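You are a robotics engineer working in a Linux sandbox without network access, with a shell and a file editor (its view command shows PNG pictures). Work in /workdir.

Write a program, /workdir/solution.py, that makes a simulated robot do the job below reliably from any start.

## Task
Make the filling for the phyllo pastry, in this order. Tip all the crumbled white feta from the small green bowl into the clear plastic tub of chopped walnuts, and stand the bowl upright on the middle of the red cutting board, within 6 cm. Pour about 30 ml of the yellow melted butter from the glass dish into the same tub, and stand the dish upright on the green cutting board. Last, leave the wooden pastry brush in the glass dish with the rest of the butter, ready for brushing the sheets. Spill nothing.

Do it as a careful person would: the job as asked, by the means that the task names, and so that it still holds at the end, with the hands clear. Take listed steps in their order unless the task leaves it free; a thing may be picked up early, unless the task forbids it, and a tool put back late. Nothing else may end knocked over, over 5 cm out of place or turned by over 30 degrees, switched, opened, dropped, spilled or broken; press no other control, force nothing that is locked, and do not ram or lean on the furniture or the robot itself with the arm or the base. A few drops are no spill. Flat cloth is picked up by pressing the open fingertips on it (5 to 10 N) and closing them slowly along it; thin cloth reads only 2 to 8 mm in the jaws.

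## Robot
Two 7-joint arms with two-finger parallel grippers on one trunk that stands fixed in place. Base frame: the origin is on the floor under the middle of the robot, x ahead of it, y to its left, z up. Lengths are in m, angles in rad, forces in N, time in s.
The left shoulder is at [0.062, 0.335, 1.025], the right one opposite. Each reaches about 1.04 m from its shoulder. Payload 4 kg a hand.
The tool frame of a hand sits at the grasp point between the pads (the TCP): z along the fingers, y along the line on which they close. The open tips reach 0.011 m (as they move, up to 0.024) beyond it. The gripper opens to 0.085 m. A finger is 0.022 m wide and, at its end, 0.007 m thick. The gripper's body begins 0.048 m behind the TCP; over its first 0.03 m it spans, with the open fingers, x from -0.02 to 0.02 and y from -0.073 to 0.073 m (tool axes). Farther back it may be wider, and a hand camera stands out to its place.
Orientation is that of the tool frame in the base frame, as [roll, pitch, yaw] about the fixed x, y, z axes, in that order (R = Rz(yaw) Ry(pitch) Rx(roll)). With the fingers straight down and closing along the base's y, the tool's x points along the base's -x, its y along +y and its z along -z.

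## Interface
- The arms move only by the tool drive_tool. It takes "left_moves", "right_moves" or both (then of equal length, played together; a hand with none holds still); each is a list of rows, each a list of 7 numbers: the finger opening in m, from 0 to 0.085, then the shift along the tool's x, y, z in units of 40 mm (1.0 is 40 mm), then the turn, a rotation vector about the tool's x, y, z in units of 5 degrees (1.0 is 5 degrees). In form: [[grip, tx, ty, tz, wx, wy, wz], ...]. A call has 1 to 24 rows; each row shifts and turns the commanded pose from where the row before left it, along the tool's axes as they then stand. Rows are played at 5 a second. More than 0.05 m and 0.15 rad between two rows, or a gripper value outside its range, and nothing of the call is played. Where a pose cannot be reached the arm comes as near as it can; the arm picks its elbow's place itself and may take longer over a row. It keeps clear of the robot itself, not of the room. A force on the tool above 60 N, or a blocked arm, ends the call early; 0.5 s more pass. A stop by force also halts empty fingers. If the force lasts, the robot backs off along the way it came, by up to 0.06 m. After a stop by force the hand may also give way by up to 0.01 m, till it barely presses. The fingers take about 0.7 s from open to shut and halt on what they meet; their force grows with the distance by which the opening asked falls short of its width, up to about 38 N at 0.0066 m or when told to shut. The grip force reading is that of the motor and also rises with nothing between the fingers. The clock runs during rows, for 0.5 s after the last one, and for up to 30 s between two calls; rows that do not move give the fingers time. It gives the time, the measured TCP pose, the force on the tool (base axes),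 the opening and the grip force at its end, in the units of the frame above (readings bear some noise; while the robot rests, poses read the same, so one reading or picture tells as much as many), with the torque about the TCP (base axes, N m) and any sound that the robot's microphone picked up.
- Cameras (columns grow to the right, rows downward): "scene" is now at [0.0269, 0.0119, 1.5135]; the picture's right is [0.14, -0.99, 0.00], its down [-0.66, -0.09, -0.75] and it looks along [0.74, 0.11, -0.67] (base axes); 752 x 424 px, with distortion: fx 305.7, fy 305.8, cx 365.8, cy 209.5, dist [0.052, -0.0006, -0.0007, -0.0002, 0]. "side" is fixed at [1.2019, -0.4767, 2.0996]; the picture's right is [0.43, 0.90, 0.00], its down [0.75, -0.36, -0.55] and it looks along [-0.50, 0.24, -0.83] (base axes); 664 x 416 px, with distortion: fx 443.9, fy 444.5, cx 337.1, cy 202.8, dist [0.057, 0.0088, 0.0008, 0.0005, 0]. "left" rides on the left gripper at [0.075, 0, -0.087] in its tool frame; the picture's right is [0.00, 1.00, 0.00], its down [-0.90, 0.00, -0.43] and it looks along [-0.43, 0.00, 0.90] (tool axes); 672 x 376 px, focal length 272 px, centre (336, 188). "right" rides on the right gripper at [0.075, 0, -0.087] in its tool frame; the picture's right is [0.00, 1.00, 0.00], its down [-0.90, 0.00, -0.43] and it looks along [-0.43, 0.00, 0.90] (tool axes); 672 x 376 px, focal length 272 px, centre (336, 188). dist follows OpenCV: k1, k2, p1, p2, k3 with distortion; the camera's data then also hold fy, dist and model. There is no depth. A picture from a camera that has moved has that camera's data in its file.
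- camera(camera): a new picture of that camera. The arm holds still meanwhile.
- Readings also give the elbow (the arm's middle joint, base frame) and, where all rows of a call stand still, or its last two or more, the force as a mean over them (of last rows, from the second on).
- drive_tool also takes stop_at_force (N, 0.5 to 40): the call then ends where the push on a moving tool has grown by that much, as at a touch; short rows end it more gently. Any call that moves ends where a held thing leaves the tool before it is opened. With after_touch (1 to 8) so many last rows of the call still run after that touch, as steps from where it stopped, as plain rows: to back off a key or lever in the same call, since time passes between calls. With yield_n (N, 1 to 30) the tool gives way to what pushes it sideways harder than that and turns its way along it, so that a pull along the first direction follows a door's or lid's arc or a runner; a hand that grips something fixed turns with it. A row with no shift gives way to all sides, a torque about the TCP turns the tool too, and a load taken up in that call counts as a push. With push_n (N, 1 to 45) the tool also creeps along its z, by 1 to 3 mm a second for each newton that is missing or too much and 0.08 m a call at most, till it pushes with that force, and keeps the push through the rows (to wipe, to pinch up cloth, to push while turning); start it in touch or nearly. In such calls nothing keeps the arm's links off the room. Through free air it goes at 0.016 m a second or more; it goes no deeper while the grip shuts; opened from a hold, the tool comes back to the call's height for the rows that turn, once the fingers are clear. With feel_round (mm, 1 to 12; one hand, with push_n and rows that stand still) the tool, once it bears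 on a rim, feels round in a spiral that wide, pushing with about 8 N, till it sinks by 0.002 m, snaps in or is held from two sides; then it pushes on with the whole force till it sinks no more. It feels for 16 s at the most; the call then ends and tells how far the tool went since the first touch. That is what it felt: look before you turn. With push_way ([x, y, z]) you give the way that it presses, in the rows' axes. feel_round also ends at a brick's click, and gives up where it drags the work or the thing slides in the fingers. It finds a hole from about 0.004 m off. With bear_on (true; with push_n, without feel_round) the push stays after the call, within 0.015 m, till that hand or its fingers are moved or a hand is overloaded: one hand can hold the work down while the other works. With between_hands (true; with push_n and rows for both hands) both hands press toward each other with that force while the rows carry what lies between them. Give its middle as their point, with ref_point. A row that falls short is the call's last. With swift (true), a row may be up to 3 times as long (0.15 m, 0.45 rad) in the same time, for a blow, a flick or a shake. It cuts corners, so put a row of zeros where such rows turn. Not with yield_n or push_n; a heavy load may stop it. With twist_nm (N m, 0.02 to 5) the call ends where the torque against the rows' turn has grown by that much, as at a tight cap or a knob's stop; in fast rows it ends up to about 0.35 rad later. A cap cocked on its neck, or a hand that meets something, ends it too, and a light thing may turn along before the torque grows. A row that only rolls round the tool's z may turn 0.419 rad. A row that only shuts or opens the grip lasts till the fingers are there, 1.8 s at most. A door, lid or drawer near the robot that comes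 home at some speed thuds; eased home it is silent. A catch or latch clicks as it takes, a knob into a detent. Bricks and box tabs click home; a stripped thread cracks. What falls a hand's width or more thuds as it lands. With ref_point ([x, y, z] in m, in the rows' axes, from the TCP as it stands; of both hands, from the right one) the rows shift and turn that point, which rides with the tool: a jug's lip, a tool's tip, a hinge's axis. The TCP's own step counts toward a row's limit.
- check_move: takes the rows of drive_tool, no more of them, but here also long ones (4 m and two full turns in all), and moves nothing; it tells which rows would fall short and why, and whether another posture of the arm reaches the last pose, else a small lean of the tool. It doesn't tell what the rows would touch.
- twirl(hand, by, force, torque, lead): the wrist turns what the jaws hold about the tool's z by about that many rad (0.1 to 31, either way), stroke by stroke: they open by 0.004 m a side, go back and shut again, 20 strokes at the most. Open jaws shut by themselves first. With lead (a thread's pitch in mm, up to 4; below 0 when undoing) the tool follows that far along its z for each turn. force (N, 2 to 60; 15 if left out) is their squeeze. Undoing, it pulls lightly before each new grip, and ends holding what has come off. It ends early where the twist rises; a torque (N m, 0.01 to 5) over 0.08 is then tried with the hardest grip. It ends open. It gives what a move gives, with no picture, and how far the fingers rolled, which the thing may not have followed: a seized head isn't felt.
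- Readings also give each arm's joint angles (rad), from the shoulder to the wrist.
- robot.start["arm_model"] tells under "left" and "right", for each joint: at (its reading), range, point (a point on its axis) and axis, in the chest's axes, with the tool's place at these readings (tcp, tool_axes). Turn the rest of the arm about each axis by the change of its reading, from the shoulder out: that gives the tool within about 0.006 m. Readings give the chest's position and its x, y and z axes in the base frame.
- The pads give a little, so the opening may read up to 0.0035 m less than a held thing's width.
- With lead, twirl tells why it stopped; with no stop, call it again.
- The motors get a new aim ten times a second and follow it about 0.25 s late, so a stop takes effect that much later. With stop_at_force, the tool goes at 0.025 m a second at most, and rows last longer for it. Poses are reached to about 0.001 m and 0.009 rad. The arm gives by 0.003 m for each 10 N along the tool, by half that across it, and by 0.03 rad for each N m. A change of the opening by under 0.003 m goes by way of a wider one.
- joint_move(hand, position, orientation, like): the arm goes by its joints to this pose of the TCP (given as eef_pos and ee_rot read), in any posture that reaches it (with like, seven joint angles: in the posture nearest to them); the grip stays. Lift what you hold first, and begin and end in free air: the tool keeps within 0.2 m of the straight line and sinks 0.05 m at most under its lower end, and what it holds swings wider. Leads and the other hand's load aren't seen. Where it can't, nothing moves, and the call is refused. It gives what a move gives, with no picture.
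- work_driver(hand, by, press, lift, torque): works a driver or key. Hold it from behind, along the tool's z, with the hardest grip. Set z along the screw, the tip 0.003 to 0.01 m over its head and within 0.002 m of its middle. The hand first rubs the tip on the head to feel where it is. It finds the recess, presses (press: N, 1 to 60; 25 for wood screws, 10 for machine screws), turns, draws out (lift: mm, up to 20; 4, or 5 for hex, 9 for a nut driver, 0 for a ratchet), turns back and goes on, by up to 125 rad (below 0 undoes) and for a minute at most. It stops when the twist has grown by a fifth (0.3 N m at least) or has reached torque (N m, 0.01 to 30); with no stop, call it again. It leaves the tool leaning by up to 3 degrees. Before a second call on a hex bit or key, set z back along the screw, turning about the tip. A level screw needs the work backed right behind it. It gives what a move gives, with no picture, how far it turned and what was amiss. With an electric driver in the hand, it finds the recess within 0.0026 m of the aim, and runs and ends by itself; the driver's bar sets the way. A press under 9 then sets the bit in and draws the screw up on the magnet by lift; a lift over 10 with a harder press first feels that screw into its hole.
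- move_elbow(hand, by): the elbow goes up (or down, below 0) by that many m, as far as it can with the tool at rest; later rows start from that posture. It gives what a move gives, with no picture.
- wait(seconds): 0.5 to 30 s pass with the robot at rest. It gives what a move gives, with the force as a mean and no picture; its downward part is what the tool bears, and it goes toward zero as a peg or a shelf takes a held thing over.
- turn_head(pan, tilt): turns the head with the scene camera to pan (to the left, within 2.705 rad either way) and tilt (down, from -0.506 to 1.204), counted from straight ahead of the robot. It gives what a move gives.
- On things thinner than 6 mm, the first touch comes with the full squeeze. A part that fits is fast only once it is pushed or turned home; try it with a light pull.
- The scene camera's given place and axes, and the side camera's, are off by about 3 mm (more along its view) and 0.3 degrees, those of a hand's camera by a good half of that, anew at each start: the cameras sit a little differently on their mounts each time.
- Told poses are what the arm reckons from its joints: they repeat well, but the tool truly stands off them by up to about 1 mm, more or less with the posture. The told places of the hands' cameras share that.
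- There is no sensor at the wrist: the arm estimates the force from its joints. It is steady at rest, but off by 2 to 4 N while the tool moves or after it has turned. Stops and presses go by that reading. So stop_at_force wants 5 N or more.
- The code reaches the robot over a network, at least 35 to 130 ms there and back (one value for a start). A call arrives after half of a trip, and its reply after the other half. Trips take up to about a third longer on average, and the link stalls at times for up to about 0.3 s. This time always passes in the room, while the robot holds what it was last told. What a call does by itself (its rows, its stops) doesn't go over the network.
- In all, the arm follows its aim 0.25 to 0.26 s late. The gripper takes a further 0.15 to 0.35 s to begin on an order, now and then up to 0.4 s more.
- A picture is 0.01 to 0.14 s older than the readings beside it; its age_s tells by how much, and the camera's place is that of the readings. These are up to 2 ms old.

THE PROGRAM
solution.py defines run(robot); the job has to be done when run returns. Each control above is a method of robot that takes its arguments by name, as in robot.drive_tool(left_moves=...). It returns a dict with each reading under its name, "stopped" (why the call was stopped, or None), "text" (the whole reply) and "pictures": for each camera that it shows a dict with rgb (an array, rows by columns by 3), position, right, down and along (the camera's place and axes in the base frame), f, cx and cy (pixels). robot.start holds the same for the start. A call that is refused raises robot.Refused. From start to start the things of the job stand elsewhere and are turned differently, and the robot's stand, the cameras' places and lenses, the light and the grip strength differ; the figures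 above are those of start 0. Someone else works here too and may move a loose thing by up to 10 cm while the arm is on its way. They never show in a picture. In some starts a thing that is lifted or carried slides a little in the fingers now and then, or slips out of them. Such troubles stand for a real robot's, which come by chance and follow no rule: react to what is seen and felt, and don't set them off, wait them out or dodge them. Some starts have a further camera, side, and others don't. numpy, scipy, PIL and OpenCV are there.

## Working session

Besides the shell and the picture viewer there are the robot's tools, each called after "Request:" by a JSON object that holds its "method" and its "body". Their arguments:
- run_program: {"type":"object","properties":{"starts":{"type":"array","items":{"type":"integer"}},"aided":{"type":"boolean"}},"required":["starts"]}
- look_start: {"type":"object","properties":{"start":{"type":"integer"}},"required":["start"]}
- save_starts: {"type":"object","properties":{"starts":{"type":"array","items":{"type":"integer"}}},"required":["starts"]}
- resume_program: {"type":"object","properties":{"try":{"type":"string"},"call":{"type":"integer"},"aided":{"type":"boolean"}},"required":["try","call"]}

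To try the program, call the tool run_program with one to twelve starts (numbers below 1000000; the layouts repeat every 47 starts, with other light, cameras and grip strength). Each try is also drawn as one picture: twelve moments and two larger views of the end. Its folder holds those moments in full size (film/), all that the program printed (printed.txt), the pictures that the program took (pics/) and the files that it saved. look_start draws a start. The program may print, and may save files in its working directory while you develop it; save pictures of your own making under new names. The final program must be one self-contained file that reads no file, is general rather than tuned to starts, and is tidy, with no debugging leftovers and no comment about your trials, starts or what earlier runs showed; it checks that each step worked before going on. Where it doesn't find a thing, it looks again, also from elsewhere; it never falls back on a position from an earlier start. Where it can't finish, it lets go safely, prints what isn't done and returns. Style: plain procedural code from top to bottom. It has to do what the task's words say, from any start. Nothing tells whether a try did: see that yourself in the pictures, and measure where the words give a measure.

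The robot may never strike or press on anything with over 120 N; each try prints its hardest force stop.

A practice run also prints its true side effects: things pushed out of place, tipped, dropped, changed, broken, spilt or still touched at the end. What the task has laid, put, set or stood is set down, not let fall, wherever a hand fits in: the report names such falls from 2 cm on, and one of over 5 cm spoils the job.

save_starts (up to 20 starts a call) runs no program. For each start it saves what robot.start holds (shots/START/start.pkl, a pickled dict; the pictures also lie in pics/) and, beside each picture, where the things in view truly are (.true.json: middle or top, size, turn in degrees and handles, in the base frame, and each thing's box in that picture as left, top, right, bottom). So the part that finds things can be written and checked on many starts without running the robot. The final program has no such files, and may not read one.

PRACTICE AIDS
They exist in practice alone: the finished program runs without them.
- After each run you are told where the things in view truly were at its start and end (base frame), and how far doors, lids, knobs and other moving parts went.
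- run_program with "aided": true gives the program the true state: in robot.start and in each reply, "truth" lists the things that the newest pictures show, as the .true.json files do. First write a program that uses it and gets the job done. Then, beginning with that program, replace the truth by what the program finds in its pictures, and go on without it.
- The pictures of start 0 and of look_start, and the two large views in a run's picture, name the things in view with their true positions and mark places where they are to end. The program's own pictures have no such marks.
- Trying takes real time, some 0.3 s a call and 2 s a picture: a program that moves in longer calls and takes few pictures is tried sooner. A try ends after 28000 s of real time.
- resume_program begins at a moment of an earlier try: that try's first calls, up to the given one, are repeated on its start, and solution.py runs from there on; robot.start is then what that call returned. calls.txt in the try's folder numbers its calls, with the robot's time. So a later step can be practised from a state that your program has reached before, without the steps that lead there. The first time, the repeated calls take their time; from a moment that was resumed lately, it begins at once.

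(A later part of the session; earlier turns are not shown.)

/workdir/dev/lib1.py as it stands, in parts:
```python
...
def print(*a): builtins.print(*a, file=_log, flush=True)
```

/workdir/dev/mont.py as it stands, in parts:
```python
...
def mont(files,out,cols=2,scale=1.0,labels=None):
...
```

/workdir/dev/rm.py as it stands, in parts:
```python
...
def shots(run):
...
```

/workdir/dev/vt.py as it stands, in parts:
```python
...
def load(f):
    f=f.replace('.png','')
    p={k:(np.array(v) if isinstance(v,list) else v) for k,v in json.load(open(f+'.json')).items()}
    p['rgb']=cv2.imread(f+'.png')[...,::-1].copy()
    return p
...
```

```bash
cd /workdir && cat dev/v1.py && cat dev/e5.py && cat dev/vt.py dev/rm.py dev/lay.py dev/t2.py
```

```text
import numpy as np, cv2
from scipy.spatial.transform import Rotation
from scipy import ndimage
DEG=np.pi/180; UP=np.array([0,0,1.]); inv=np.linalg.inv; norm=np.linalg.norm
def unit(v):
    v = np.asarray(v, float); return v/np.linalg.norm(v, axis=-1, keepdims=True)
def turn(v): return Rotation.from_rotvec(v).as_matrix()
def frame(p=(0,0,0), R=np.eye(3)):
    T = np.eye(4); T[:3,:3] = R; T[:3,3] = p; return T
def apply(T, P): return np.asarray(P) @ T[:3,:3].T + T[:3,3]
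def project(p,X):
    d=np.asarray(X,float)-p['position']
    z=np.maximum(d@p['along'],1e-3); x=d@p['right']/z; y=d@p['down']/z
    if 'dist' in p:
        k1,k2,p1,p2,k3=p['dist']; r2=np.minimum(x*x+y*y,4); g=1+r2*(k1+r2*(k2+r2*k3))
        x,y=x*g+2*p1*x*y+p2*(r2+2*x*x),y*g+p1*(r2+2*y*y)+2*p2*x*y
    return np.stack([p['cx']-0.5+p['f']*x,p['cy']-0.5+p.get('fy',p['f'])*y],-1)
def sample(img, uv):
    uv=np.clip(uv,-9,9999).astype(np.float32); flat=uv.reshape(-1,uv.shape[-2],2)
    out=cv2.remap(img,flat[...,0],flat[...,1],cv2.INTER_LINEAR)
    return out.reshape(uv.shape[:-1]+img.shape[2:])
def circle(r, n=120):
    a=np.arange(n)*2*np.pi/n
    return np.stack([r*np.cos(a),r*np.sin(a),0*a],1)
def finger_mask(p, T, width):
    """1 where the hand's own fingers don't hide the view"""
    m=np.ones(p['rgb'].shape[:2],np.uint8)
    y=width/2; tip=0.024-0.057*(1-np.sqrt(1-(y/0.057-0.11)**2))
    parts=[[(0.012,y-0.001,tip+0.001),(0.012,y+0.013,tip+0.001),(0.012,y+0.018,tip-0.03),(0.012,y-0.001,tip-0.04)],
           [(0.015,y,tip-0.03),(0.015,y+0.036,tip-0.031),(0.015,0.072,-0.058),(0.02,0.072,-0.075),(0.02,0.008,-0.075),(0.02,y,tip-0.05)]]
    for part in parts:
        for s in (1,-1):
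            P=np.array([(a*x,s*y_,z) for x,y_,z in part for a in (1,-1)])
            cv2.fillConvexPoly(m,cv2.convexHull(np.round(project(p,apply(T,P))).astype(np.int32)),0)
    return m
def prepare(p, T=None, width=None):
    p['smooth']=cv2.GaussianBlur(p['rgb'].astype(np.float32),(0,0),0.8)
    m=finger_mask(p,T,width) if T is not None else np.ones(p['rgb'].shape[:2],np.uint8)
    p['open']=cv2.erode(m,np.ones((7,7),np.uint8),borderValue=0).astype(np.float32)
    return p
def nudged(T, d):
    return frame(T[:3,3]+d[:3], T[:3,:3] @ turn([d[3],d[4],0]))
def band_evidence(p, uv, nrm, wpx, offs):
    """how much the picture looks like a band of the rim's width at each offset"""
    img=np.log(np.minimum(p['smooth'],255)+20)
    tan=nrm[:,::-1]*[1,-1]
    at=lambda k: np.median([sample(img,uv[:,None]+nrm[:,None]*(offs[None]+k*wpx[:,None])[...,None]+t*tan[:,None]) for t in (-2,0,2)],0)
    mix=np.array([[1/3,1/3,1/3],[-2.5,2.5,0],[-0.8,-0.8,1.6]]).T
    gap=0.5+1.2/np.median(wpx)
    a=(at(-0.2)-at(-gap))@mix; b=(at(0.2)-at(gap))@mix
    e=np.minimum(norm(a,axis=-1),norm(b,axis=-1))*np.clip((a*b).sum(-1)/(norm(a,axis=-1)*norm(b,axis=-1)+1e-6),0,1)
    return e/(e+0.12)
def fit_rim(p, T, radius, spread, evidence=band_evidence, width=0.004, dbg=None):
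    ring=circle(radius); spread=np.array(spread,float); rng=np.random.default_rng(0)
    for shrink in (1,0.35,0.12):
        P=apply(T,ring); uv=project(p,P)
        tan=unit(np.roll(uv,-1,0)-np.roll(uv,1,0)); nrm=tan[:,::-1]*[1,-1]
        nrm*=np.sign(((uv-uv.mean(0))*nrm).sum())
        J=np.stack([((project(p,apply(nudged(T,1e-4*e),ring))-uv)*nrm).sum(1)/1e-4 for e in np.eye(5)],1)
        wpx=width*norm(J[:,:3],axis=1)
        J=J*spread*shrink
        seen=sample(p['open'],uv)>0.99
        if seen.sum()<20: return T,0,0
        span=int(np.clip(2.5*np.median(norm(J[seen],axis=1))+4,6,60))
        offs=np.arange(-span,span+0.1,0.5)
        E=evidence(p,uv,nrm,wpx,offs)
        ok=sample(p['open'],uv[:,None]+nrm[:,None]*offs[None,:,None])>0.99
        E=np.where(ok,E,0.15)
        rows=np.arange(len(uv))
        best=np.zeros((1,5))
        for sigma,blur in ((1,3),(0.4,2),(0.15,1.5),(0.06,1)):
            Es=ndimage.gaussian_filter1d(E,blur,axis=1)
            D=np.vstack([best,best[rng.integers(len(best),size=2500)]+sigma*rng.standard_normal((2500,5))])
            idx=np.clip(np.round((D@J.T+span)*2).astype(int),0,len(offs)-1)
            best=D[np.argsort(-Es[rows,idx].mean(1))[:25]]
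        d=best[0]
        for it in range(4):
            pred=J@d
            W=(E*ok)**3*np.exp(-0.5*((offs[None]-pred[:,None])/1.5)**2)
            peak=(W*offs).sum(1)/(W.sum(1)+1e-9)
            idx=np.clip(np.round((pred+span)*2).astype(int),0,len(offs)-1)
            w=E[rows,idx]*ok[rows,idx]/(1+(peak-pred)**2)
            d=d+np.linalg.solve(J.T@(J*w[:,None])+0.01*np.eye(5),J.T@(w*(peak-pred)))
        T=nudged(T,d*spread*shrink)
    seen=ok[rows,idx]
    if dbg is not None: dbg.update(res=peak-pred,w=w,E=E)
    return T,(E[rows,idx]*seen).sum()/max(seen.sum(),1),seen.mean()
GEO=dict(rb=0.0612,zf=-0.047,r0=0.0455,r1=0.0592,bulge=0.0)
def inner_radius(z,g=GEO):
    f=(z-g['zf'])/(0-g['zf']); return g['r0']+(g['r1']-g['r0'])*f+4*g['bulge']*f*(1-f)
def volume(up,level,g=GEO):
    z=np.linspace(g['zf'],0.002,200); r=inner_radius(z,g); s=max(np.hypot(up[0],up[1]),0.01)
    c=np.clip((up[2]*z-level)/s/r,-1,1)
    return 1e6*np.trapezoid(r*r*(np.arccos(c)-c*np.sqrt(1-c*c)),z)
def yellowness(img):
    return np.minimum(img[...,0],img[...,1])-img[...,2]
def outline_points(p,T):
    """edge pixels of the butter, found along rays from its middle"""
    Y=yellowness(p['smooth'])
    up=T[2,:3]; down=-unit([up[0]+1e-9,up[1],0])
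    c=project(p,apply(T,[[*(down[:2]*0.025*min(1,np.hypot(*up[:2])/0.5)),-0.04]]))[0]
    a=np.arange(120)*np.pi/60; t=np.arange(5,150,0.25)
    uv=c+np.stack([np.cos(a),np.sin(a)],1)[:,None]*t[None,:,None]
    y=sample(Y,uv); ok=sample(p['open'],uv)>0.99; B=sample(p['smooth'],uv)[...,2]
    ref=np.percentile(y[:,:120],80)
    g=-ndimage.gaussian_filter1d(y,3,axis=1,order=1)*4/ref
    out=[]
    for i in range(120):
        gi=g[i].copy(); gi[:12]=0; gi[-13:]=0
        gi[12:-12]*=(y[i,:-24]>0.7*ref)&(y[i,24:]<0.6*ref)
        ks=np.where(gi>0.1)[0]
        for k in ks:
            if gi[k]<gi[max(0,k-8):k+9].max(): continue
            if B[i,k-12:k+13].max()>125: continue
            if ok[i,k-8:k+9].all(): out.append(uv[i,k])
            break
    return np.array(out)
def rays(p,uv):
    x=(uv[...,0]+0.5-p['cx'])/p['f']; y=(uv[...,1]+0.5-p['cy'])/p['f']
    return p['along']+x[...,None]*p['right']+y[...,None]*p['down']
def hit_inside(p,T,uv,g=GEO):
    o=apply(inv(T),p['position']); d=rays(p,uv)@T[:3,:3]
    t=(g['zf']-o[2])/d[:,2]; lo=t-0.2
    ts=t[:,None]-np.arange(0,0.12,0.0005)[None]
    P=o+ts[...,None]*d[:,None]
    f=np.hypot(P[...,0],P[...,1])-inner_radius(P[...,2],g)
    k=(f<0).argmax(1); i=np.arange(len(k)); k0=np.maximum(k-1,0)
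    w=np.where(k>0,f[i,k0]/(f[i,k0]-f[i,k]+1e-12),0)[:,None]
    return P[i,k0]*(1-w)+P[i,k]*w
def draw(im,uv,col,z=1):
    for u in uv:
        if abs(u).max()<3000: cv2.circle(im,tuple(np.round((u+0.5)*z-0.5).astype(int)),1,col,-1)
META = []
def shot(c, tag):
    cam(c); META.append(dict(cam=c, tag=tag, truth=dict(S['truth']), tool={h: tool(h) for h in SH}, t=S['last']['time_s']))
    pickle.dump(META, open('meta.pkl','wb'))
def tr(h, n):
    t = S['truth'][n]; r = S['last']
    print('    t', r['time_s'], t['centre'], 'in tool', np.round((inv(tool(h)) @ [*t['centre'],1])[:3]*1000), 'tilt', t['tilt'], t['foot_top_z'], 'w', r[h+'_gripper_width'], 'Fz', r[h+'_contact_force'][2], set(t)-{'name','centre','size','yaw','tilt','foot_top_z','box'} or '')
def run(robot):
    init(robot)
    T = S['truth']
    rim = lambda n: np.array([*T[n]['centre'][:2], T[n]['foot_top_z'][1]])
    h = 'left'; v = DISH; n = v['name']
    c = rim(n); tub = rim('deli tub')
    jump('right', view(tub+UP*0.04, azim('right', tub), 25*DEG, 0.33), [-0.6,0.3,0,1.6,0,0.3,0])
    jump(h, view(c, azim(h, c), 35*DEG, 0.22), [0,0.6,0,1.2,0,0.5,0]); shot(h, 'dish0')
    c = rim(n)
    side = 1
    G = pinch(v, side, 45*DEG, 0.033)
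    g = facing(h, c, G) @ G
    pre = g @ frame([0.02,0,-0.055])
    if not in_reach(h, [pre, g]): return
    move(h, [pre], g=0.026); shot(h, 'pre')
    move(h, [g], speed=0.08)
    grip(h, 0); shot(h, 'gripped')
    move(h, [raised(g, 0.03), frame(-0.05*heading(azim(h,c))) @ raised(g, 0.11)], speed=0.1); tr(h, n)
    lip = side*25*DEG
    way = -135*DEG
    tub = rim('deli tub')
    P = lambda a: tipped(v, tub, way, lip, a*DEG, 0.005) @ G
    if not in_reach(h, [P(a) for a in range(0, 51, 10)]): return
    move(h, [raised(P(0), 0.01)], speed=0.15); shot(h, 'a0'); shot('right', 'a0')
    for a in (15, 26, 31, 34, 37, 40):
        move(h, [P(a)], spin=0.1, quiet=True); note(robot.wait(seconds=1.0)); shot(h, 'a%d' % a); shot('right', 'a%d' % a); tr(h, n)
    for k in (2, 6):
        note(robot.wait(seconds=k)); shot(h, 'a40+'); shot('right', 'a40+')
    for a in (26, 0):
        move(h, [P(a)], spin=0.2, quiet=True); note(robot.wait(seconds=1.0)); shot(h, 'b%d' % a); shot('right', 'b%d' % a); tr(h, n)
    move('right', [home('right')], speed=0.24, spin=0.7)
    c = np.array(T['green cutting board']['top']) + UP*v['height']
    g = facing(h, c, G) @ G
    move(h, [raised(g, 0.09), raised(g, 0.01)], speed=0.15)
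    r = move(h, [raised(g, -0.006)], speed=0.01, stop_at_force=5); tr(h, n)
    grip(h, 0.026); tr(h, n)
    move(h, [g @ frame([0.02,0,-0.055]), view(c, azim(h, c), 35*DEG, 0.22)], speed=0.1); shot(h, 'dish1')
    # brush
    n = 'pastry brush'
    B = frame(T[n]['centre']) @ yawed(T[n]['yaw']*DEG)
    flip = 0 if np.cos(T[n]['yaw']*DEG - azim(h, B[:3,3])) > 0 else np.pi
    G = frame([-0.06, 0, -0.005+0.002+0.024], aim(flip, 90*DEG))
    move(h, [raised(tool(h), 0.08), raised(B @ G, 0.17)], g=0.045); shot(h, 'brush'); shot('scene', 'brush')
    B = frame(T[n]['centre']) @ yawed(T[n]['yaw']*DEG)
    move(h, [raised(B @ G, 0.04)]); shot(h, 'brushpre')
    move(h, [B @ G], speed=0.05); tr(h, n)
    grip(h, 0); tr(h, n)
    move(h, [raised(B @ G, 0.15)], speed=0.1); tr(h, n); shot(h, 'brushheld')
    c = rim(v['name'])
    u = azim(h, c) + flip
    slope = np.arctan2(0.050, 0.0615+0.035)
    E = frame(c) @ yawed(u) @ frame([0.035, 0, -0.050+0.002]) @ pitched(slope) @ frame([-0.115, 0, 0.005])
    move(h, [raised(E @ G, 0.08)]); tr(h, n); shot(h, 'over')
    move(h, [raised(E @ G, 0.01)], speed=0.08); tr(h, n)
    move(h, [E @ G], speed=0.02); tr(h, n); shot(h, 'laid'); shot('side', 'laid')
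    grip(h, 0.045); tr(h, n)
    move(h, [E @ G @ frame([0,0,-0.1])], speed=0.1); tr(h, n); shot(h, 'left')
    note(robot.wait(seconds=3)); tr(h, n)
import json,cv2,numpy as np,sys
sys.path.insert(0,'/workdir/dev')
from mont import mont
np.set_printoptions(precision=4, suppress=True, linewidth=160)
def load(f):
    f=f.replace('.png','')
    p={k:(np.array(v) if isinstance(v,list) else v) for k,v in json.load(open(f+'.json')).items()}
    p['rgb']=cv2.imread(f+'.png')[...,::-1].copy()
    return p
def project(p,X):
    d=np.asarray(X,float)-p['position']
    z=d@p['along']; x=d@p['right']/z; y=d@p['down']/z
    if 'dist' in p:
        k1,k2,p1,p2,k3=p['dist']; r2=x*x+y*y; g=1+r2*(k1+r2*(k2+r2*k3))
        x,y=x*g+2*p1*x*y+p2*(r2+2*x*x),y*g+p1*(r2+2*y*y)+2*p2*x*y
    return np.stack([p['cx']+p['f']*x,p['cy']+p.get('fy',p['f'])*y],-1)
def sample(p,X,off=0.5):
    uv=(project(p,X)-off).astype(np.float32)
    return cv2.remap(p['rgb'],uv[...,0],uv[...,1],cv2.INTER_CUBIC)
import pickle,glob,os
from vt import *
def shots(run):
    M=pickle.load(open(run+'/meta.pkl','rb'))
    fs=[f for f in sorted(glob.glob(run+'/pics/*.png')) if not os.path.basename(f).startswith('000')]
    assert len(fs)==len(M),(len(fs),len(M))
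    for m,f in zip(M,fs):
        assert m['cam'] in f
        m['file']=f
    return M
import json,pickle,sys,glob,os
import numpy as np
def layouts():
    out={}
    for s in sorted(int(x) for x in os.listdir('/workdir/shots')):
        th={}
        for f in glob.glob(f'/workdir/shots/{s}/pics/*.true.json'):
            for t in json.load(open(f))['things']: th[t['name']]=t
        out[s]=th
    return out
def start(s): return pickle.load(open(f'/workdir/shots/{s}/start.pkl','rb'))
if __name__=='__main__':
  for s,th in layouts().items():
    st=start(s)
    g=lambda n: np.array(th[n].get('centre',th[n].get('top'))[:2]) if n in th else None
    print(s,'side' in st['pictures'],'yaw',th['green cutting board']['yaw']-90,'G',g('green cutting board'),'R',g('red cutting board'),'tub',g('deli tub'),'dish',g('butter dish'),'bowl',g('pinch bowl'),'br',g('pastry brush'),th['pastry brush']['yaw'],set(tuple(th[n]['size'])+tuple(th[n]['foot_top_z']) for n in['pinch bowl'])-{(0.092, 0.09, 0.057,.94,.997)} or '')
from rm import shots, load, mont
from v1 import *
import pickle,time
np.set_printoptions(precision=1,suppress=True,linewidth=200)
exec(open('lib1.py').read().split("BOWL = ")[1].join(["BOWL = ",""]).split("def tipped")[0])
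G=pinch(DISH,1,45*DEG,0.033)
ims=[];data=[]
for run in ('010_start3','010_start16'):
  for m in shots('../runs/'+run):
    if m['cam']!='left' or m['tag'] in('brush','brushpre','brushheld','over','laid','left'): continue
    free=m['tag'] in ('dish0','pre','dish1')
    p=prepare(load(m['file']),m['tool']['left'],0.085 if m['tag']=='dish0' else 0.026 if free else 0.0085)
    tr=m['truth']['butter dish']
    t0=time.time()
    if free: T,s,v=fit_rim(p,frame(np.array(tr['centre'])+[0.003,-0.002,0.026]),GEO['rb'],[.005,.005,.003,0,0])
    else: T,s,v=fit_rim(p,m['tool']['left']@inv(G),GEO['rb'],[.004,.004,.004,.07,.07])
    dt=time.time()-t0
    uv=outline_points(p,T); P=hit_inside(p,T,uv); lv=P@T[2,:3]
    fl=P[:,2]<GEO['zf']+1e-5
    print(run,m['tag'].ljust(7),'score %.2f seen %.2f'%(s,v),'err',(apply(T,[0,0,-0.026])-tr['centre'])*1000,'tilt %.1f'%(np.arccos(min(1,T[2,2]))/DEG),tr['tilt'],'n',len(uv),'lv',np.percentile(lv,[15,50,85])*1000,'floor %.1f'%(np.median(lv[fl])*1000 if fl.any() else 0),'V %.1f'%volume(T[2,:3],np.median(lv)),'%.2fs'%dt)
    data.append(dict(run=run,tag=m['tag'],p={k:v for k,v in p.items() if k not in('rgb','smooth','open')},T=T,uv=uv))
    if m['tag'] in ('pre','a0','a26','a37','b0','dish1'):
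        im=p['rgb'][...,::-1].copy(); draw(im,project(p,apply(T,circle(GEO['rb'],40))),(0,0,255)); draw(im,uv,(255,0,0))
        e=cv2.Canny((p['open']*255).astype(np.uint8),50,100)>0; im[e]=(255,0,255)
        ims.append(im[110:,240:620])
pickle.dump(data,open('cal.pkl','wb'))
mont(ims,'m1.png',4,1)
```

View /workdir/start0/pics/000_scene.png

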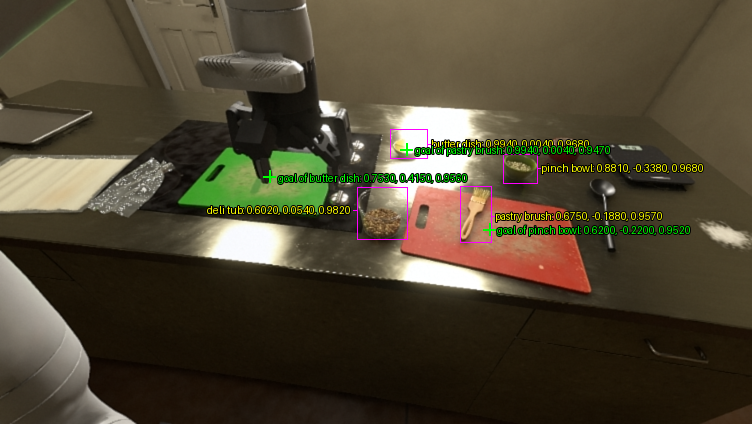

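```bash
cd /workdir && for r in runs/*; do echo $r $(ls $r/pics/*.png | xargs -n1 basename | tr '\n' ' '); done; cat dev/e2.py; python3 -c "
import json
for t in json.load(open('shots/0/pics/000_side.true.json'))['things']: print(t)
"
```

```text
runs/003_start3 000_left.png 000_right.png 000_scene.png 000_side.png 004_right.png 006_right.png 008_right.png 010_right.png 014_right.png 023_left.png 025_left.png 027_left.png 029_left.png 033_left.png 039_scene.png 041_right.png 044_right.png 048_left.png 050_left.png
runs/004_start0 000_left.png 000_right.png 000_scene.png 000_side.png 005_scene.png
runs/005_start0 000_left.png 000_right.png 000_scene.png 000_side.png 005_scene.png 009_right.png 011_right.png 013_right.png 016_right.png 018_right.png 022_right.png 023_left.png 024_scene.png 026_right.png 027_left.png 030_right.png 031_left.png 033_right.png 034_left.png 037_right.png 038_left.png 040_right.png 041_left.png 044_right.png 045_left.png
runs/006_start0 000_left.png 000_right.png 000_scene.png 000_side.png 010_left.png 012_left.png 014_left.png 016_left.png 019_left.png 021_left.png 025_left.png 026_right.png 030_left.png 031_right.png 035_left.png 036_right.png 040_left.png 041_right.png 044_left.png 045_right.png 049_left.png 050_right.png 054_left.png 055_right.png 058_left.png 059_right.png 062_left.png 063_right.png 066_left.png 067_right.png 071_left.png 072_right.png 076_left.png 077_right.png 080_left.png 082_left.png 084_left.png 087_left.png
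runs/007_start0 000_left.png 000_right.png 000_scene.png 000_side.png 010_left.png 012_left.png 014_left.png 017_left.png 019_left.png 021_left.png 025_left.png 026_right.png 031_left.png 032_right.png 036_left.png 037_right.png 040_left.png 041_right.png 045_left.png 046_right.png 050_left.png 051_right.png 054_left.png 055_right.png 059_left.png 060_right.png 063_left.png 064_right.png 067_left.png 068_right.png 072_left.png 073_right.png 077_left.png 078_right.png 081_left.png 083_left.png 085_left.png 088_left.png
runs/008_start3 000_left.png 000_right.png 000_scene.png 000_side.png 008_left.png 011_left.png 016_left.png 021_left.png 026_left.png 032_left.png 034_left.png 039_left.png 045_left.png 050_left.png 056_left.png 058_left.png 063_left.png 069_left.png 074_left.png 080_left.png 082_left.png 087_left.png 092_left.png 097_left.png 103_left.png 105_left.png 110_left.png 114_left.png 119_left.png
runs/009_start0 000_left.png 000_right.png 000_scene.png 000_side.png 003_left.png
runs/009_start11 000_left.png 000_right.png 000_scene.png 000_side.png 003_right.png
runs/009_start14 000_left.png 000_right.png 000_scene.png 000_side.png 003_right.png
runs/009_start2 000_left.png 000_right.png 000_scene.png 000_side.png 003_right.png
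runs/009_start4 000_left.png 000_right.png 000_scene.png 000_side.png 003_left.png
runs/009_start7 000_left.png 000_right.png 000_scene.png 000_side.png 003_right.png
runs/010_start16 000_left.png 000_right.png 000_scene.png 000_side.png 005_left.png 008_left.png 012_left.png 017_left.png 018_right.png 022_left.png 023_right.png 026_left.png 028_right.png 031_left.png 032_right.png 036_left.png 037_right.png 041_left.png 042_right.png 045_left.png 046_right.png 049_left.png 050_right.png 053_left.png 054_right.png 057_left.png 058_right.png 062_left.png 063_right.png 072_left.png 076_left.png 077_scene.png 079_left.png 084_left.png 087_left.png 090_left.png 091_side.png 095_left.png
runs/010_start22 000_left.png 000_right.png 000_scene.png 000_side.png
runs/010_start3 000_left.png 000_right.png 000_scene.png 000_side.png 005_left.png 008_left.png 012_left.png 017_left.png 018_right.png 022_left.png 023_right.png 026_left.png 028_right.png 031_left.png 032_right.png 036_left.png 037_right.png 041_left.png 042_right.png 045_left.png 046_right.png 049_left.png 050_right.png 053_left.png 054_right.png 057_left.png 058_right.png 062_left.png 063_right.png 072_left.png 074_left.png 075_scene.png 077_left.png 082_left.png 085_left.png 088_left.png 089_side.png 093_left.png
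def run(robot):
    init(robot)
    T = S['truth']
    rim = lambda n: np.array([*T[n]['centre'][:2], T[n]['foot_top_z'][1]])
    for h in SH: jump(h, home(h), [0,0.3,0,1.2,0,1.3,0])
    cam('scene')
    h = 'right'; v = BOWL; n = v['name']
    c = rim(n); tub = rim('deli tub')
    side = -1
    G = pinch(v, side, 40*DEG)
    yaw = azim(h, c) - side*(90+15)*DEG
    V = frame(c) @ yawed(yaw)
    g = V @ G
    up = V[:3,:3] @ np.array([-np.sin(v['lean']), 0, np.cos(v['lean'])])
    move('left', [view(tub+UP*0.03, -70*DEG, 20*DEG, 0.36)])
    move(h, [raised(g, 0.1), frame(up*0.045) @ g], g=0.026); cam(h, n)
    move(h, [g], speed=0.05); cam(h, n)
    grip(h, 0); cam(h, n)
    move(h, [raised(g, 0.02)], speed=0.05); cam(h, n)
    move(h, [raised(g, 0.11)], speed=0.1); cam(h, n)
    lip = side*35*DEG
    way = azim(h, tub) - side*90*DEG
    P = lambda a: tipped(v, tub, way, lip, a*DEG, 0.02) @ G
    in_reach(h, [P(a) for a in range(0, 131, 10)])
    move(h, [raised(P(0), 0.01), P(0), P(20), P(40)], speed=0.15); cam(h, n); cam('left'); cam('scene')
    for a in (60, 80, 100, 120, 135):
        move(h, [P(a-10), P(a)], spin=0.2); cam(h, n); cam('left')
    move(h, [P(a) for a in range(120, -1, -20)]); cam(h, n); cam('left')
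{'name': 'pinch bowl', 'centre': [0.881, -0.338, 0.968], 'size': [0.092, 0.09, 0.057], 'yaw': -135.0, 'tilt': 0, 'foot_top_z': [0.94, 0.997], 'box': [312, 313, 349, 351]}
{'name': 'deli tub', 'centre': [0.602, 0.054, 0.982], 'size': [0.119, 0.116, 0.084], 'yaw': 90.0, 'tilt': 0, 'foot_top_z': [0.94, 1.024], 'box': [389, 170, 430, 215]}
{'name': 'red cutting board', 'top': [0.624, -0.239, 0.952], 'size': [0.32, 0.26], 'yaw': 82.0}
{'name': 'butter dish', 'centre': [0.994, 0.004, 0.968], 'size': [0.125, 0.122, 0.056], 'yaw': 171.0, 'tilt': 0, 'foot_top_z': [0.94, 0.996], 'box': [445, 290, 497, 339]}
{'name': 'green cutting board', 'top': [0.753, 0.415, 0.956], 'size': [0.37, 0.29], 'yaw': 90.0}
{'name': 'pastry brush', 'centre': [0.675, -0.188, 0.957], 'size': [0.23, 0.045, 0.012], 'yaw': -20.0, 'tilt': 0, 'foot_top_z': [0.951, 0.964], 'box': [340, 214, 361, 286]}
```

```bash
cd /workdir/dev && cat > t3.py <<'E'
from rm import shots, load, mont
from v1 import *
ims=[]
for run in ('010_start3',):
  for m in shots('../runs/'+run):
    if m['cam']=='left' and m['tag'] in ('dish0','pre','a31','brushpre'):
        p=load(m['file']); im=p['rgb'][...,::-1].copy()
        im=np.clip(255*(im/255.)**0.6,0,255).astype(np.uint8)
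        for u in range(0,672,50): cv2.line(im,(u,370),(u,376),(0,255,255)); cv2.putText(im,str(u),(u,368),0,0.3,(0,255,255))
        for v in range(0,376,25): cv2.line(im,(330,v),(342,v),(0,255,255)); cv2.putText(im,str(v),(0,v),0,0.3,(0,255,255))
        ims.append(im)
mont(ims,'m1.png',2,1.2)
E
python3 t3.py
```

```text
(no output)
```

View /workdir/dev/m1.png

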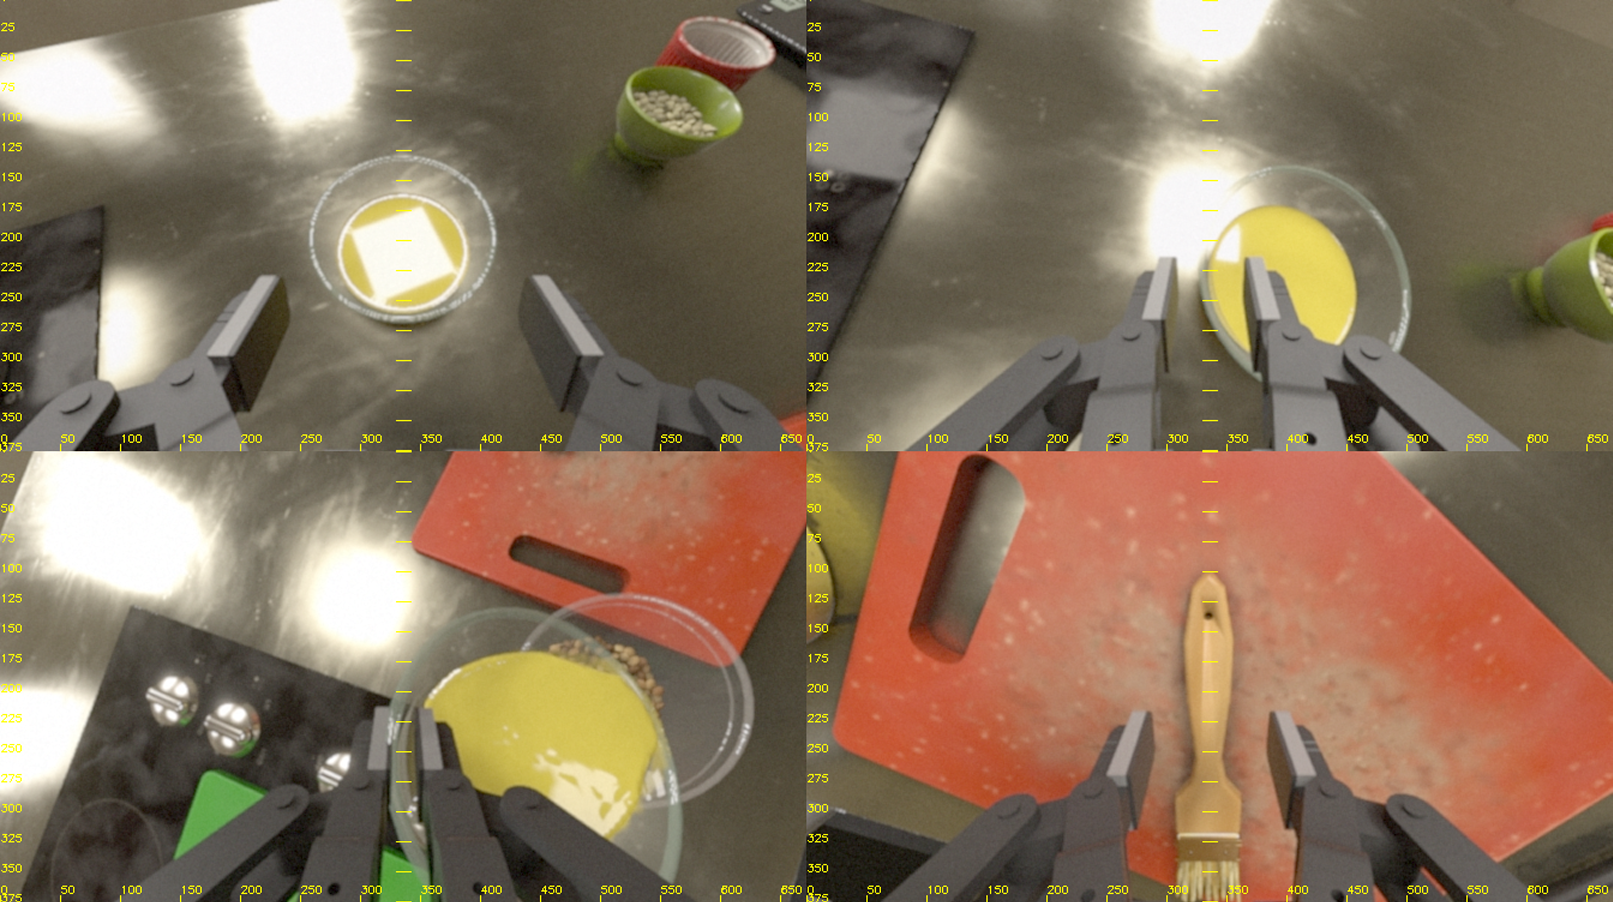

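```bash
cd /workdir && grep -v "^go" runs/010_start3/log.txt | cut -c1-170 | head -24; cd dev; python3 - <<'E'
import re
s=open('v1.py').read()
a=s.index("    y=width/2; tip="); b=s.index("    for part in parts:")
s=s[:a]+'''    y=width/2; tip=0.023-0.013*(width/0.085)**2.5
    parts=[[(0.011,y,tip),(0.011,y+0.008,tip),(0.011,y+0.013,tip-0.02),(0.011,y+0.013,tip-0.08),(0.011,y,tip-0.08)],
           [(0.013,y+0.002,tip-0.045),(0.013,y+0.034,tip-0.045),(0.013,y+0.052,tip-0.075),(0.013,y+0.002,tip-0.075)]]
'''+s[b:]
s=s.replace("ref=np.percentile(y[:,:120],80)","ref=np.percentile(y[:,:int(4*0.04*p['f']/norm(T[:3,3]-p['position']))],85)")
open('v1.py','w').write(s)
E
sed -i "s/if m\['tag'\] in ('pre','a0','a26','a37','b0','dish1')/if m['tag'] in ('a0','a26','a31','a37','b26','b0')/; s/mont(ims,'m1.png',4,1)/mont(ims,'m1.png',3,1.4)/" t2.py; python3 t2.py
```

```text
jump right 10.3 [ 0.33 -0.21 -0.46  2.05 -0.92  0.23  0.89] None
jump left 19.4 [ 0.3   0.47 -0.12  1.59  0.36  0.13 -0.32] None
grip left 25.1 0.0089 21.6 [0.8, -1.7, 4.1] None
    t 27.8 [0.754, 0.047, 1.075] in tool [-23.  47.  28.] tilt 3 [1.044, 1.105] w 0.0084 Fz -0.7 
    t 37.1 [0.505, 0.255, 1.072] in tool [-23.  46.  29.] tilt 17 [1.022, 1.123] w 0.0084 Fz 0.4 
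    t 42.0 [0.505, 0.256, 1.08] in tool [-23.  46.  28.] tilt 28 [1.016, 1.143] w 0.0084 Fz 0.4 
    t 46.0 [0.506, 0.257, 1.081] in tool [-23.  46.  29.] tilt 33 [1.013, 1.15] w 0.0084 Fz -0.3 
    t 49.7 [0.505, 0.255, 1.083] in tool [-22.  46.  29.] tilt 36 [1.012, 1.155] w 0.0084 Fz 0.0 
    t 53.2 [0.505, 0.255, 1.084] in tool [-22.  46.  29.] tilt 39 [1.011, 1.158] w 0.0084 Fz -0.1 
    t 56.8 [0.504, 0.254, 1.085] in tool [-22.  47.  29.] tilt 42 [1.009, 1.161] w 0.0084 Fz 0.9 
    t 70.6 [0.506, 0.256, 1.079] in tool [-22.  46.  29.] tilt 28 [1.015, 1.143] w 0.0084 Fz 0.7 
    t 76.0 [0.501, 0.25, 1.062] in tool [-22.  46.  29.] tilt 2 [1.031, 1.092] w 0.0084 Fz 2.5 
EXTRA {'stopped in row 10 (left hand)': "the force on the tool changed by as much as was asked; the commanded pose now lies on the row's line, as far along as the tool go
STOPPED stopped in row 10 (left hand): the force on the tool changed by as much as was asked; the commanded pose now lies on the row's line, as far along as the tool got
    t 88.9 [0.602, 0.566, 0.985] in tool [-22.  47.  28.] tilt 1 [0.955, 1.014] w 0.0084 Fz -0.4 
grip left 90.0 0.0259 0.1 [0.7, -0.2, -1.8] None
    t 90.0 [0.602, 0.566, 0.984] in tool [-22.  47.  28.] tilt 0 [0.956, 1.012] w 0.0259 Fz -1.8 
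    t 101.8 [0.445, -0.053, 0.957] in tool [-60.   0.  21.] tilt 0 [0.951, 0.964] w 0.0449 Fz 0.9 
grip left 103.5 0.0211 21.9 [0.5, -0.8, 0.4] None
    t 103.5 [0.445, -0.053, 0.958] in tool [-60.   0.  20.] tilt 0 [0.951, 0.964] w 0.0211 Fz 0.4 
    t 106.2 [0.444, -0.053, 1.107] in tool [-60.  -1.  21.] tilt 0 [1.101, 1.114] w 0.0211 Fz 0.2 
    t 110.9 [0.66, 0.593, 1.102] in tool [-60.  -1.  21.] tilt 27 [1.044, 1.16] w 0.0211 Fz -0.2 
    t 113.2 [0.661, 0.592, 1.032] in tool [-60.  -1.  20.] tilt 27 [0.974, 1.09] w 0.0211 Fz -0.1 
    t 115.0 [0.66, 0.592, 1.022] in tool [-60.  -1.  20.] tilt 27 [0.964, 1.079] w 0.0211 Fz 0.4 Traceback (most recent call last):
  File "/workdir/dev/t2.py", line 18, in <module>
    uv=outline_points(p,T); P=hit_inside(p,T,uv); lv=P@T[2,:3]
                              ~~~~~~~~~~^^^^^^^^
  File "/workdir/dev/v1.py", line 122, in hit_inside
    o=apply(inv(T),p['position']); d=rays(p,uv)@T[:3,:3]
                                     ~~~~^^^^^^
  File "/workdir/dev/v1.py", line 119, in rays
    x=(uv[...,0]+0.5-p['cx'])/p['f']; y=(uv[...,1]+0.5-p['cy'])/p['f']
       ~~^^^^^^^
IndexError: index 0 is out of bounds for axis 0 with size 0
```

View /workdir/dev/m1.png

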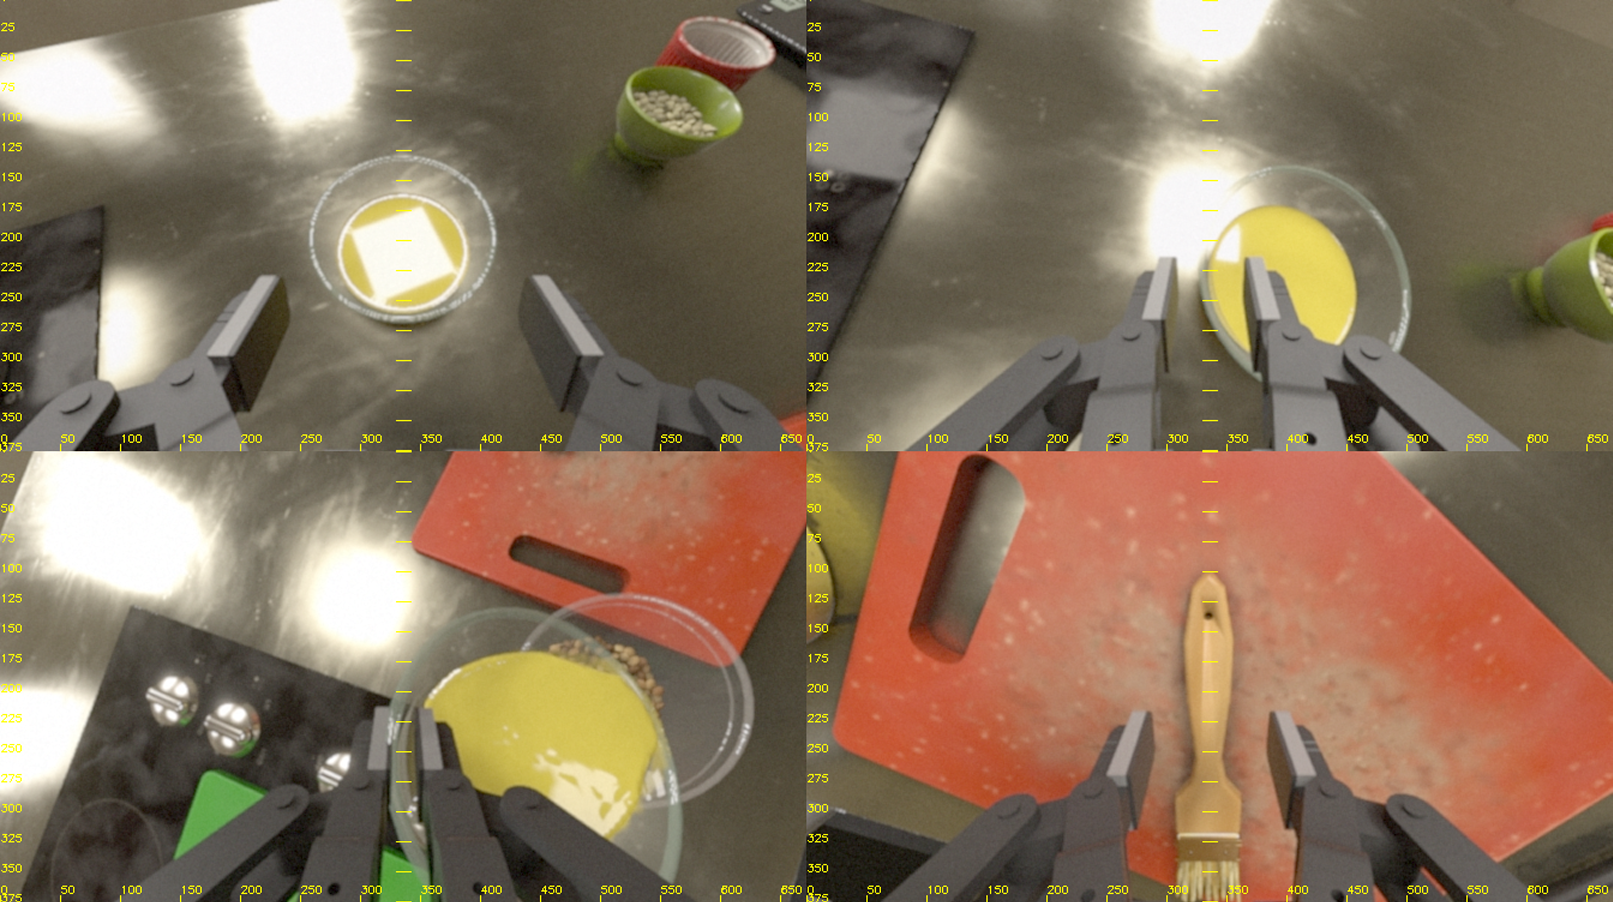

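```bash
cd /workdir/dev; sed -i "s/    return np.array(out)$/    return np.array(out).reshape(-1,2)/" v1.py; sed -i "s/    uv=outline_points(p,T); P=/    uv=outline_points(p,T)\n    if len(uv)<3: print(run,m['tag'],'none'); continue\n    P=/" t2.py; python3 t2.py
```

```text
010_start3 dish0 none
010_start3 pre     score 0.45 seen 0.73 err [-0.7  1.8  1.3] tilt 0.0 0 n 50 lv [-39.9 -30.9 -29.6] floor -47.0 V 116.0 0.08s
010_start3 gripped score 0.49 seen 0.62 err [-0.5 -1.8  2.3] tilt 4.7 0 n 47 lv [-33.4 -33.2 -32.3] floor 0.0 V 97.7 0.09s
010_start3 a0      score 0.73 seen 0.59 err [-0.2  1.5  0.3] tilt 2.6 2 n 52 lv [-32.5 -30.7 -29.8] floor 0.0 V 117.3 0.11s
010_start3 a15     score 0.65 seen 0.60 err [-0.4  1.1  1.6] tilt 17.5 17 n 59 lv [-32.3 -31.2 -29.9] floor 0.0 V 107.3 0.10s
010_start3 a26     score 0.58 seen 0.59 err [-0.5  0.3 -1.5] tilt 27.0 28 n 43 lv [-32.  -31.3 -29.6] floor 0.0 V 102.7 0.09s
010_start3 a31     score 0.44 seen 0.60 err [-1.2  0.2 -0.9] tilt 31.7 33 n 44 lv [-33.6 -32.2 -30.8] floor 0.0 V 95.9 0.11s
010_start3 a34     score 0.43 seen 0.61 err [-1.1  0.8 -0.6] tilt 35.3 36 n 28 lv [-36.4 -34.7 -33.2] floor 0.0 V 80.0 0.10s
010_start3 a37     score 0.44 seen 0.60 err [-1.1  0.8 -1.1] tilt 37.9 39 n 45 lv [-37.6 -36.8 -34.2] floor -33.2 V 68.0 0.11s
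010_start3 a40     score 0.50 seen 0.57 err [-0.6  2.9  4.8] tilt 41.8 42 n 44 lv [-40.1 -36.5 -35.6] floor -36.4 V 71.2 0.10s
010_start3 a40+    score 0.51 seen 0.57 err [-0.7  3.   5.2] tilt 42.0 42 n 48 lv [-38.3 -36.9 -34.8] floor -37.1 V 69.2 0.09s
010_start3 a40+    score 0.52 seen 0.57 err [-0.8  3.   5.8] tilt 42.4 42 n 41 lv [-38.8 -37.4 -33.1] floor -38.0 V 66.2 0.09s
010_start3 b26     score 0.52 seen 0.60 err [-0.9  0.9 -0.2] tilt 27.8 28 n 33 lv [-40.4 -39.5 -38.5] floor -39.4 V 50.4 0.13s
010_start3 b0      score 0.69 seen 0.59 err [-1.1  1.7 -0.2] tilt 2.2 2 n 41 lv [-41.2 -38.9 -38.4] floor 0.0 V 55.0 0.09s
010_start3 dish1   score 0.59 seen 0.77 err [-0.9  0.3 -0.4] tilt 0.0 0 n 67 lv [-47.  -40.4 -38.5] floor -47.0 V 44.7 0.06s
010_start16 dish0 none
010_start16 pre     score 0.47 seen 0.72 err [-1.4  0.8 -0.7] tilt 0.0 0 n 55 lv [-47.  -30.5 -30.1] floor -47.0 V 119.0 0.07s
010_start16 gripped score 0.48 seen 0.60 err [ 0.   0.5 -1.8] tilt 0.2 0 n 42 lv [-30.9 -30.3 -29.8] floor 0.0 V 120.5 0.10s
010_start16 a0      score 0.70 seen 0.60 err [-0.5  0.7 -1.7] tilt 3.6 4 n 50 lv [-29.9 -29.  -28.4] floor 0.0 V 130.5 0.09s
010_start16 a15     score 0.66 seen 0.60 err [-0.1  1.5 -0.7] tilt 17.9 18 n 59 lv [-31.3 -30.9 -29.7] floor 0.0 V 109.6 0.12s
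010_start16 a26     score 0.62 seen 0.61 err [-0.3  1.  -2.1] tilt 28.0 29 n 49 lv [-32.2 -31.  -29.9] floor 0.0 V 105.0 0.11s
010_start16 a31     score 0.47 seen 0.61 err [-0.1  1.3 -2.8] tilt 33.0 34 n 49 lv [-34.3 -33.  -31.5] floor -34.3 V 90.6 0.12s
010_start16 a34     score 0.49 seen 0.59 err [-0.2  0.8 -3.9] tilt 34.9 37 n 57 lv [-36.7 -35.  -33.8] floor -36.3 V 78.1 0.11s
010_start16 a37     score 0.52 seen 0.57 err [0.2 2.5 1.1] tilt 37.7 39 n 66 lv [-38.4 -36.3 -35.6] floor -35.9 V 71.2 0.11s
010_start16 a40     score 0.47 seen 0.60 err [-0.5  1.2 -2.4] tilt 42.3 43 n 72 lv [-40.7 -36.5 -34.5] floor -36.3 V 71.7 0.12s
010_start16 a40+    score 0.53 seen 0.60 err [-0.5  1.4 -1.5] tilt 43.0 43 n 69 lv [-40.7 -36.7 -30.6] floor -36.6 V 70.3 0.12s
010_start16 a40+    score 0.54 seen 0.61 err [-0.5  1.3 -1.3] tilt 43.1 43 n 76 lv [-42.  -39.1 -36.4] floor -36.9 V 57.5 0.12s
010_start16 b26     score 0.59 seen 0.61 err [-0.2  1.7 -1.5] tilt 28.8 29 n 53 lv [-41.7 -40.6 -38.4] floor -39.0 V 45.3 0.11s
010_start16 b0      score 0.64 seen 0.61 err [-1.2  0.3 -1.5] tilt 2.7 3 n 40 lv [-41.  -38.6 -38.4] floor 0.0 V 57.2 0.14s
010_start16 dish1   score 0.60 seen 0.78 err [-0.9  0.1 -2.6] tilt 0.0 0 n 62 lv [-47.  -39.6 -39.3] floor -47.0 V 50.4 0.11s
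```

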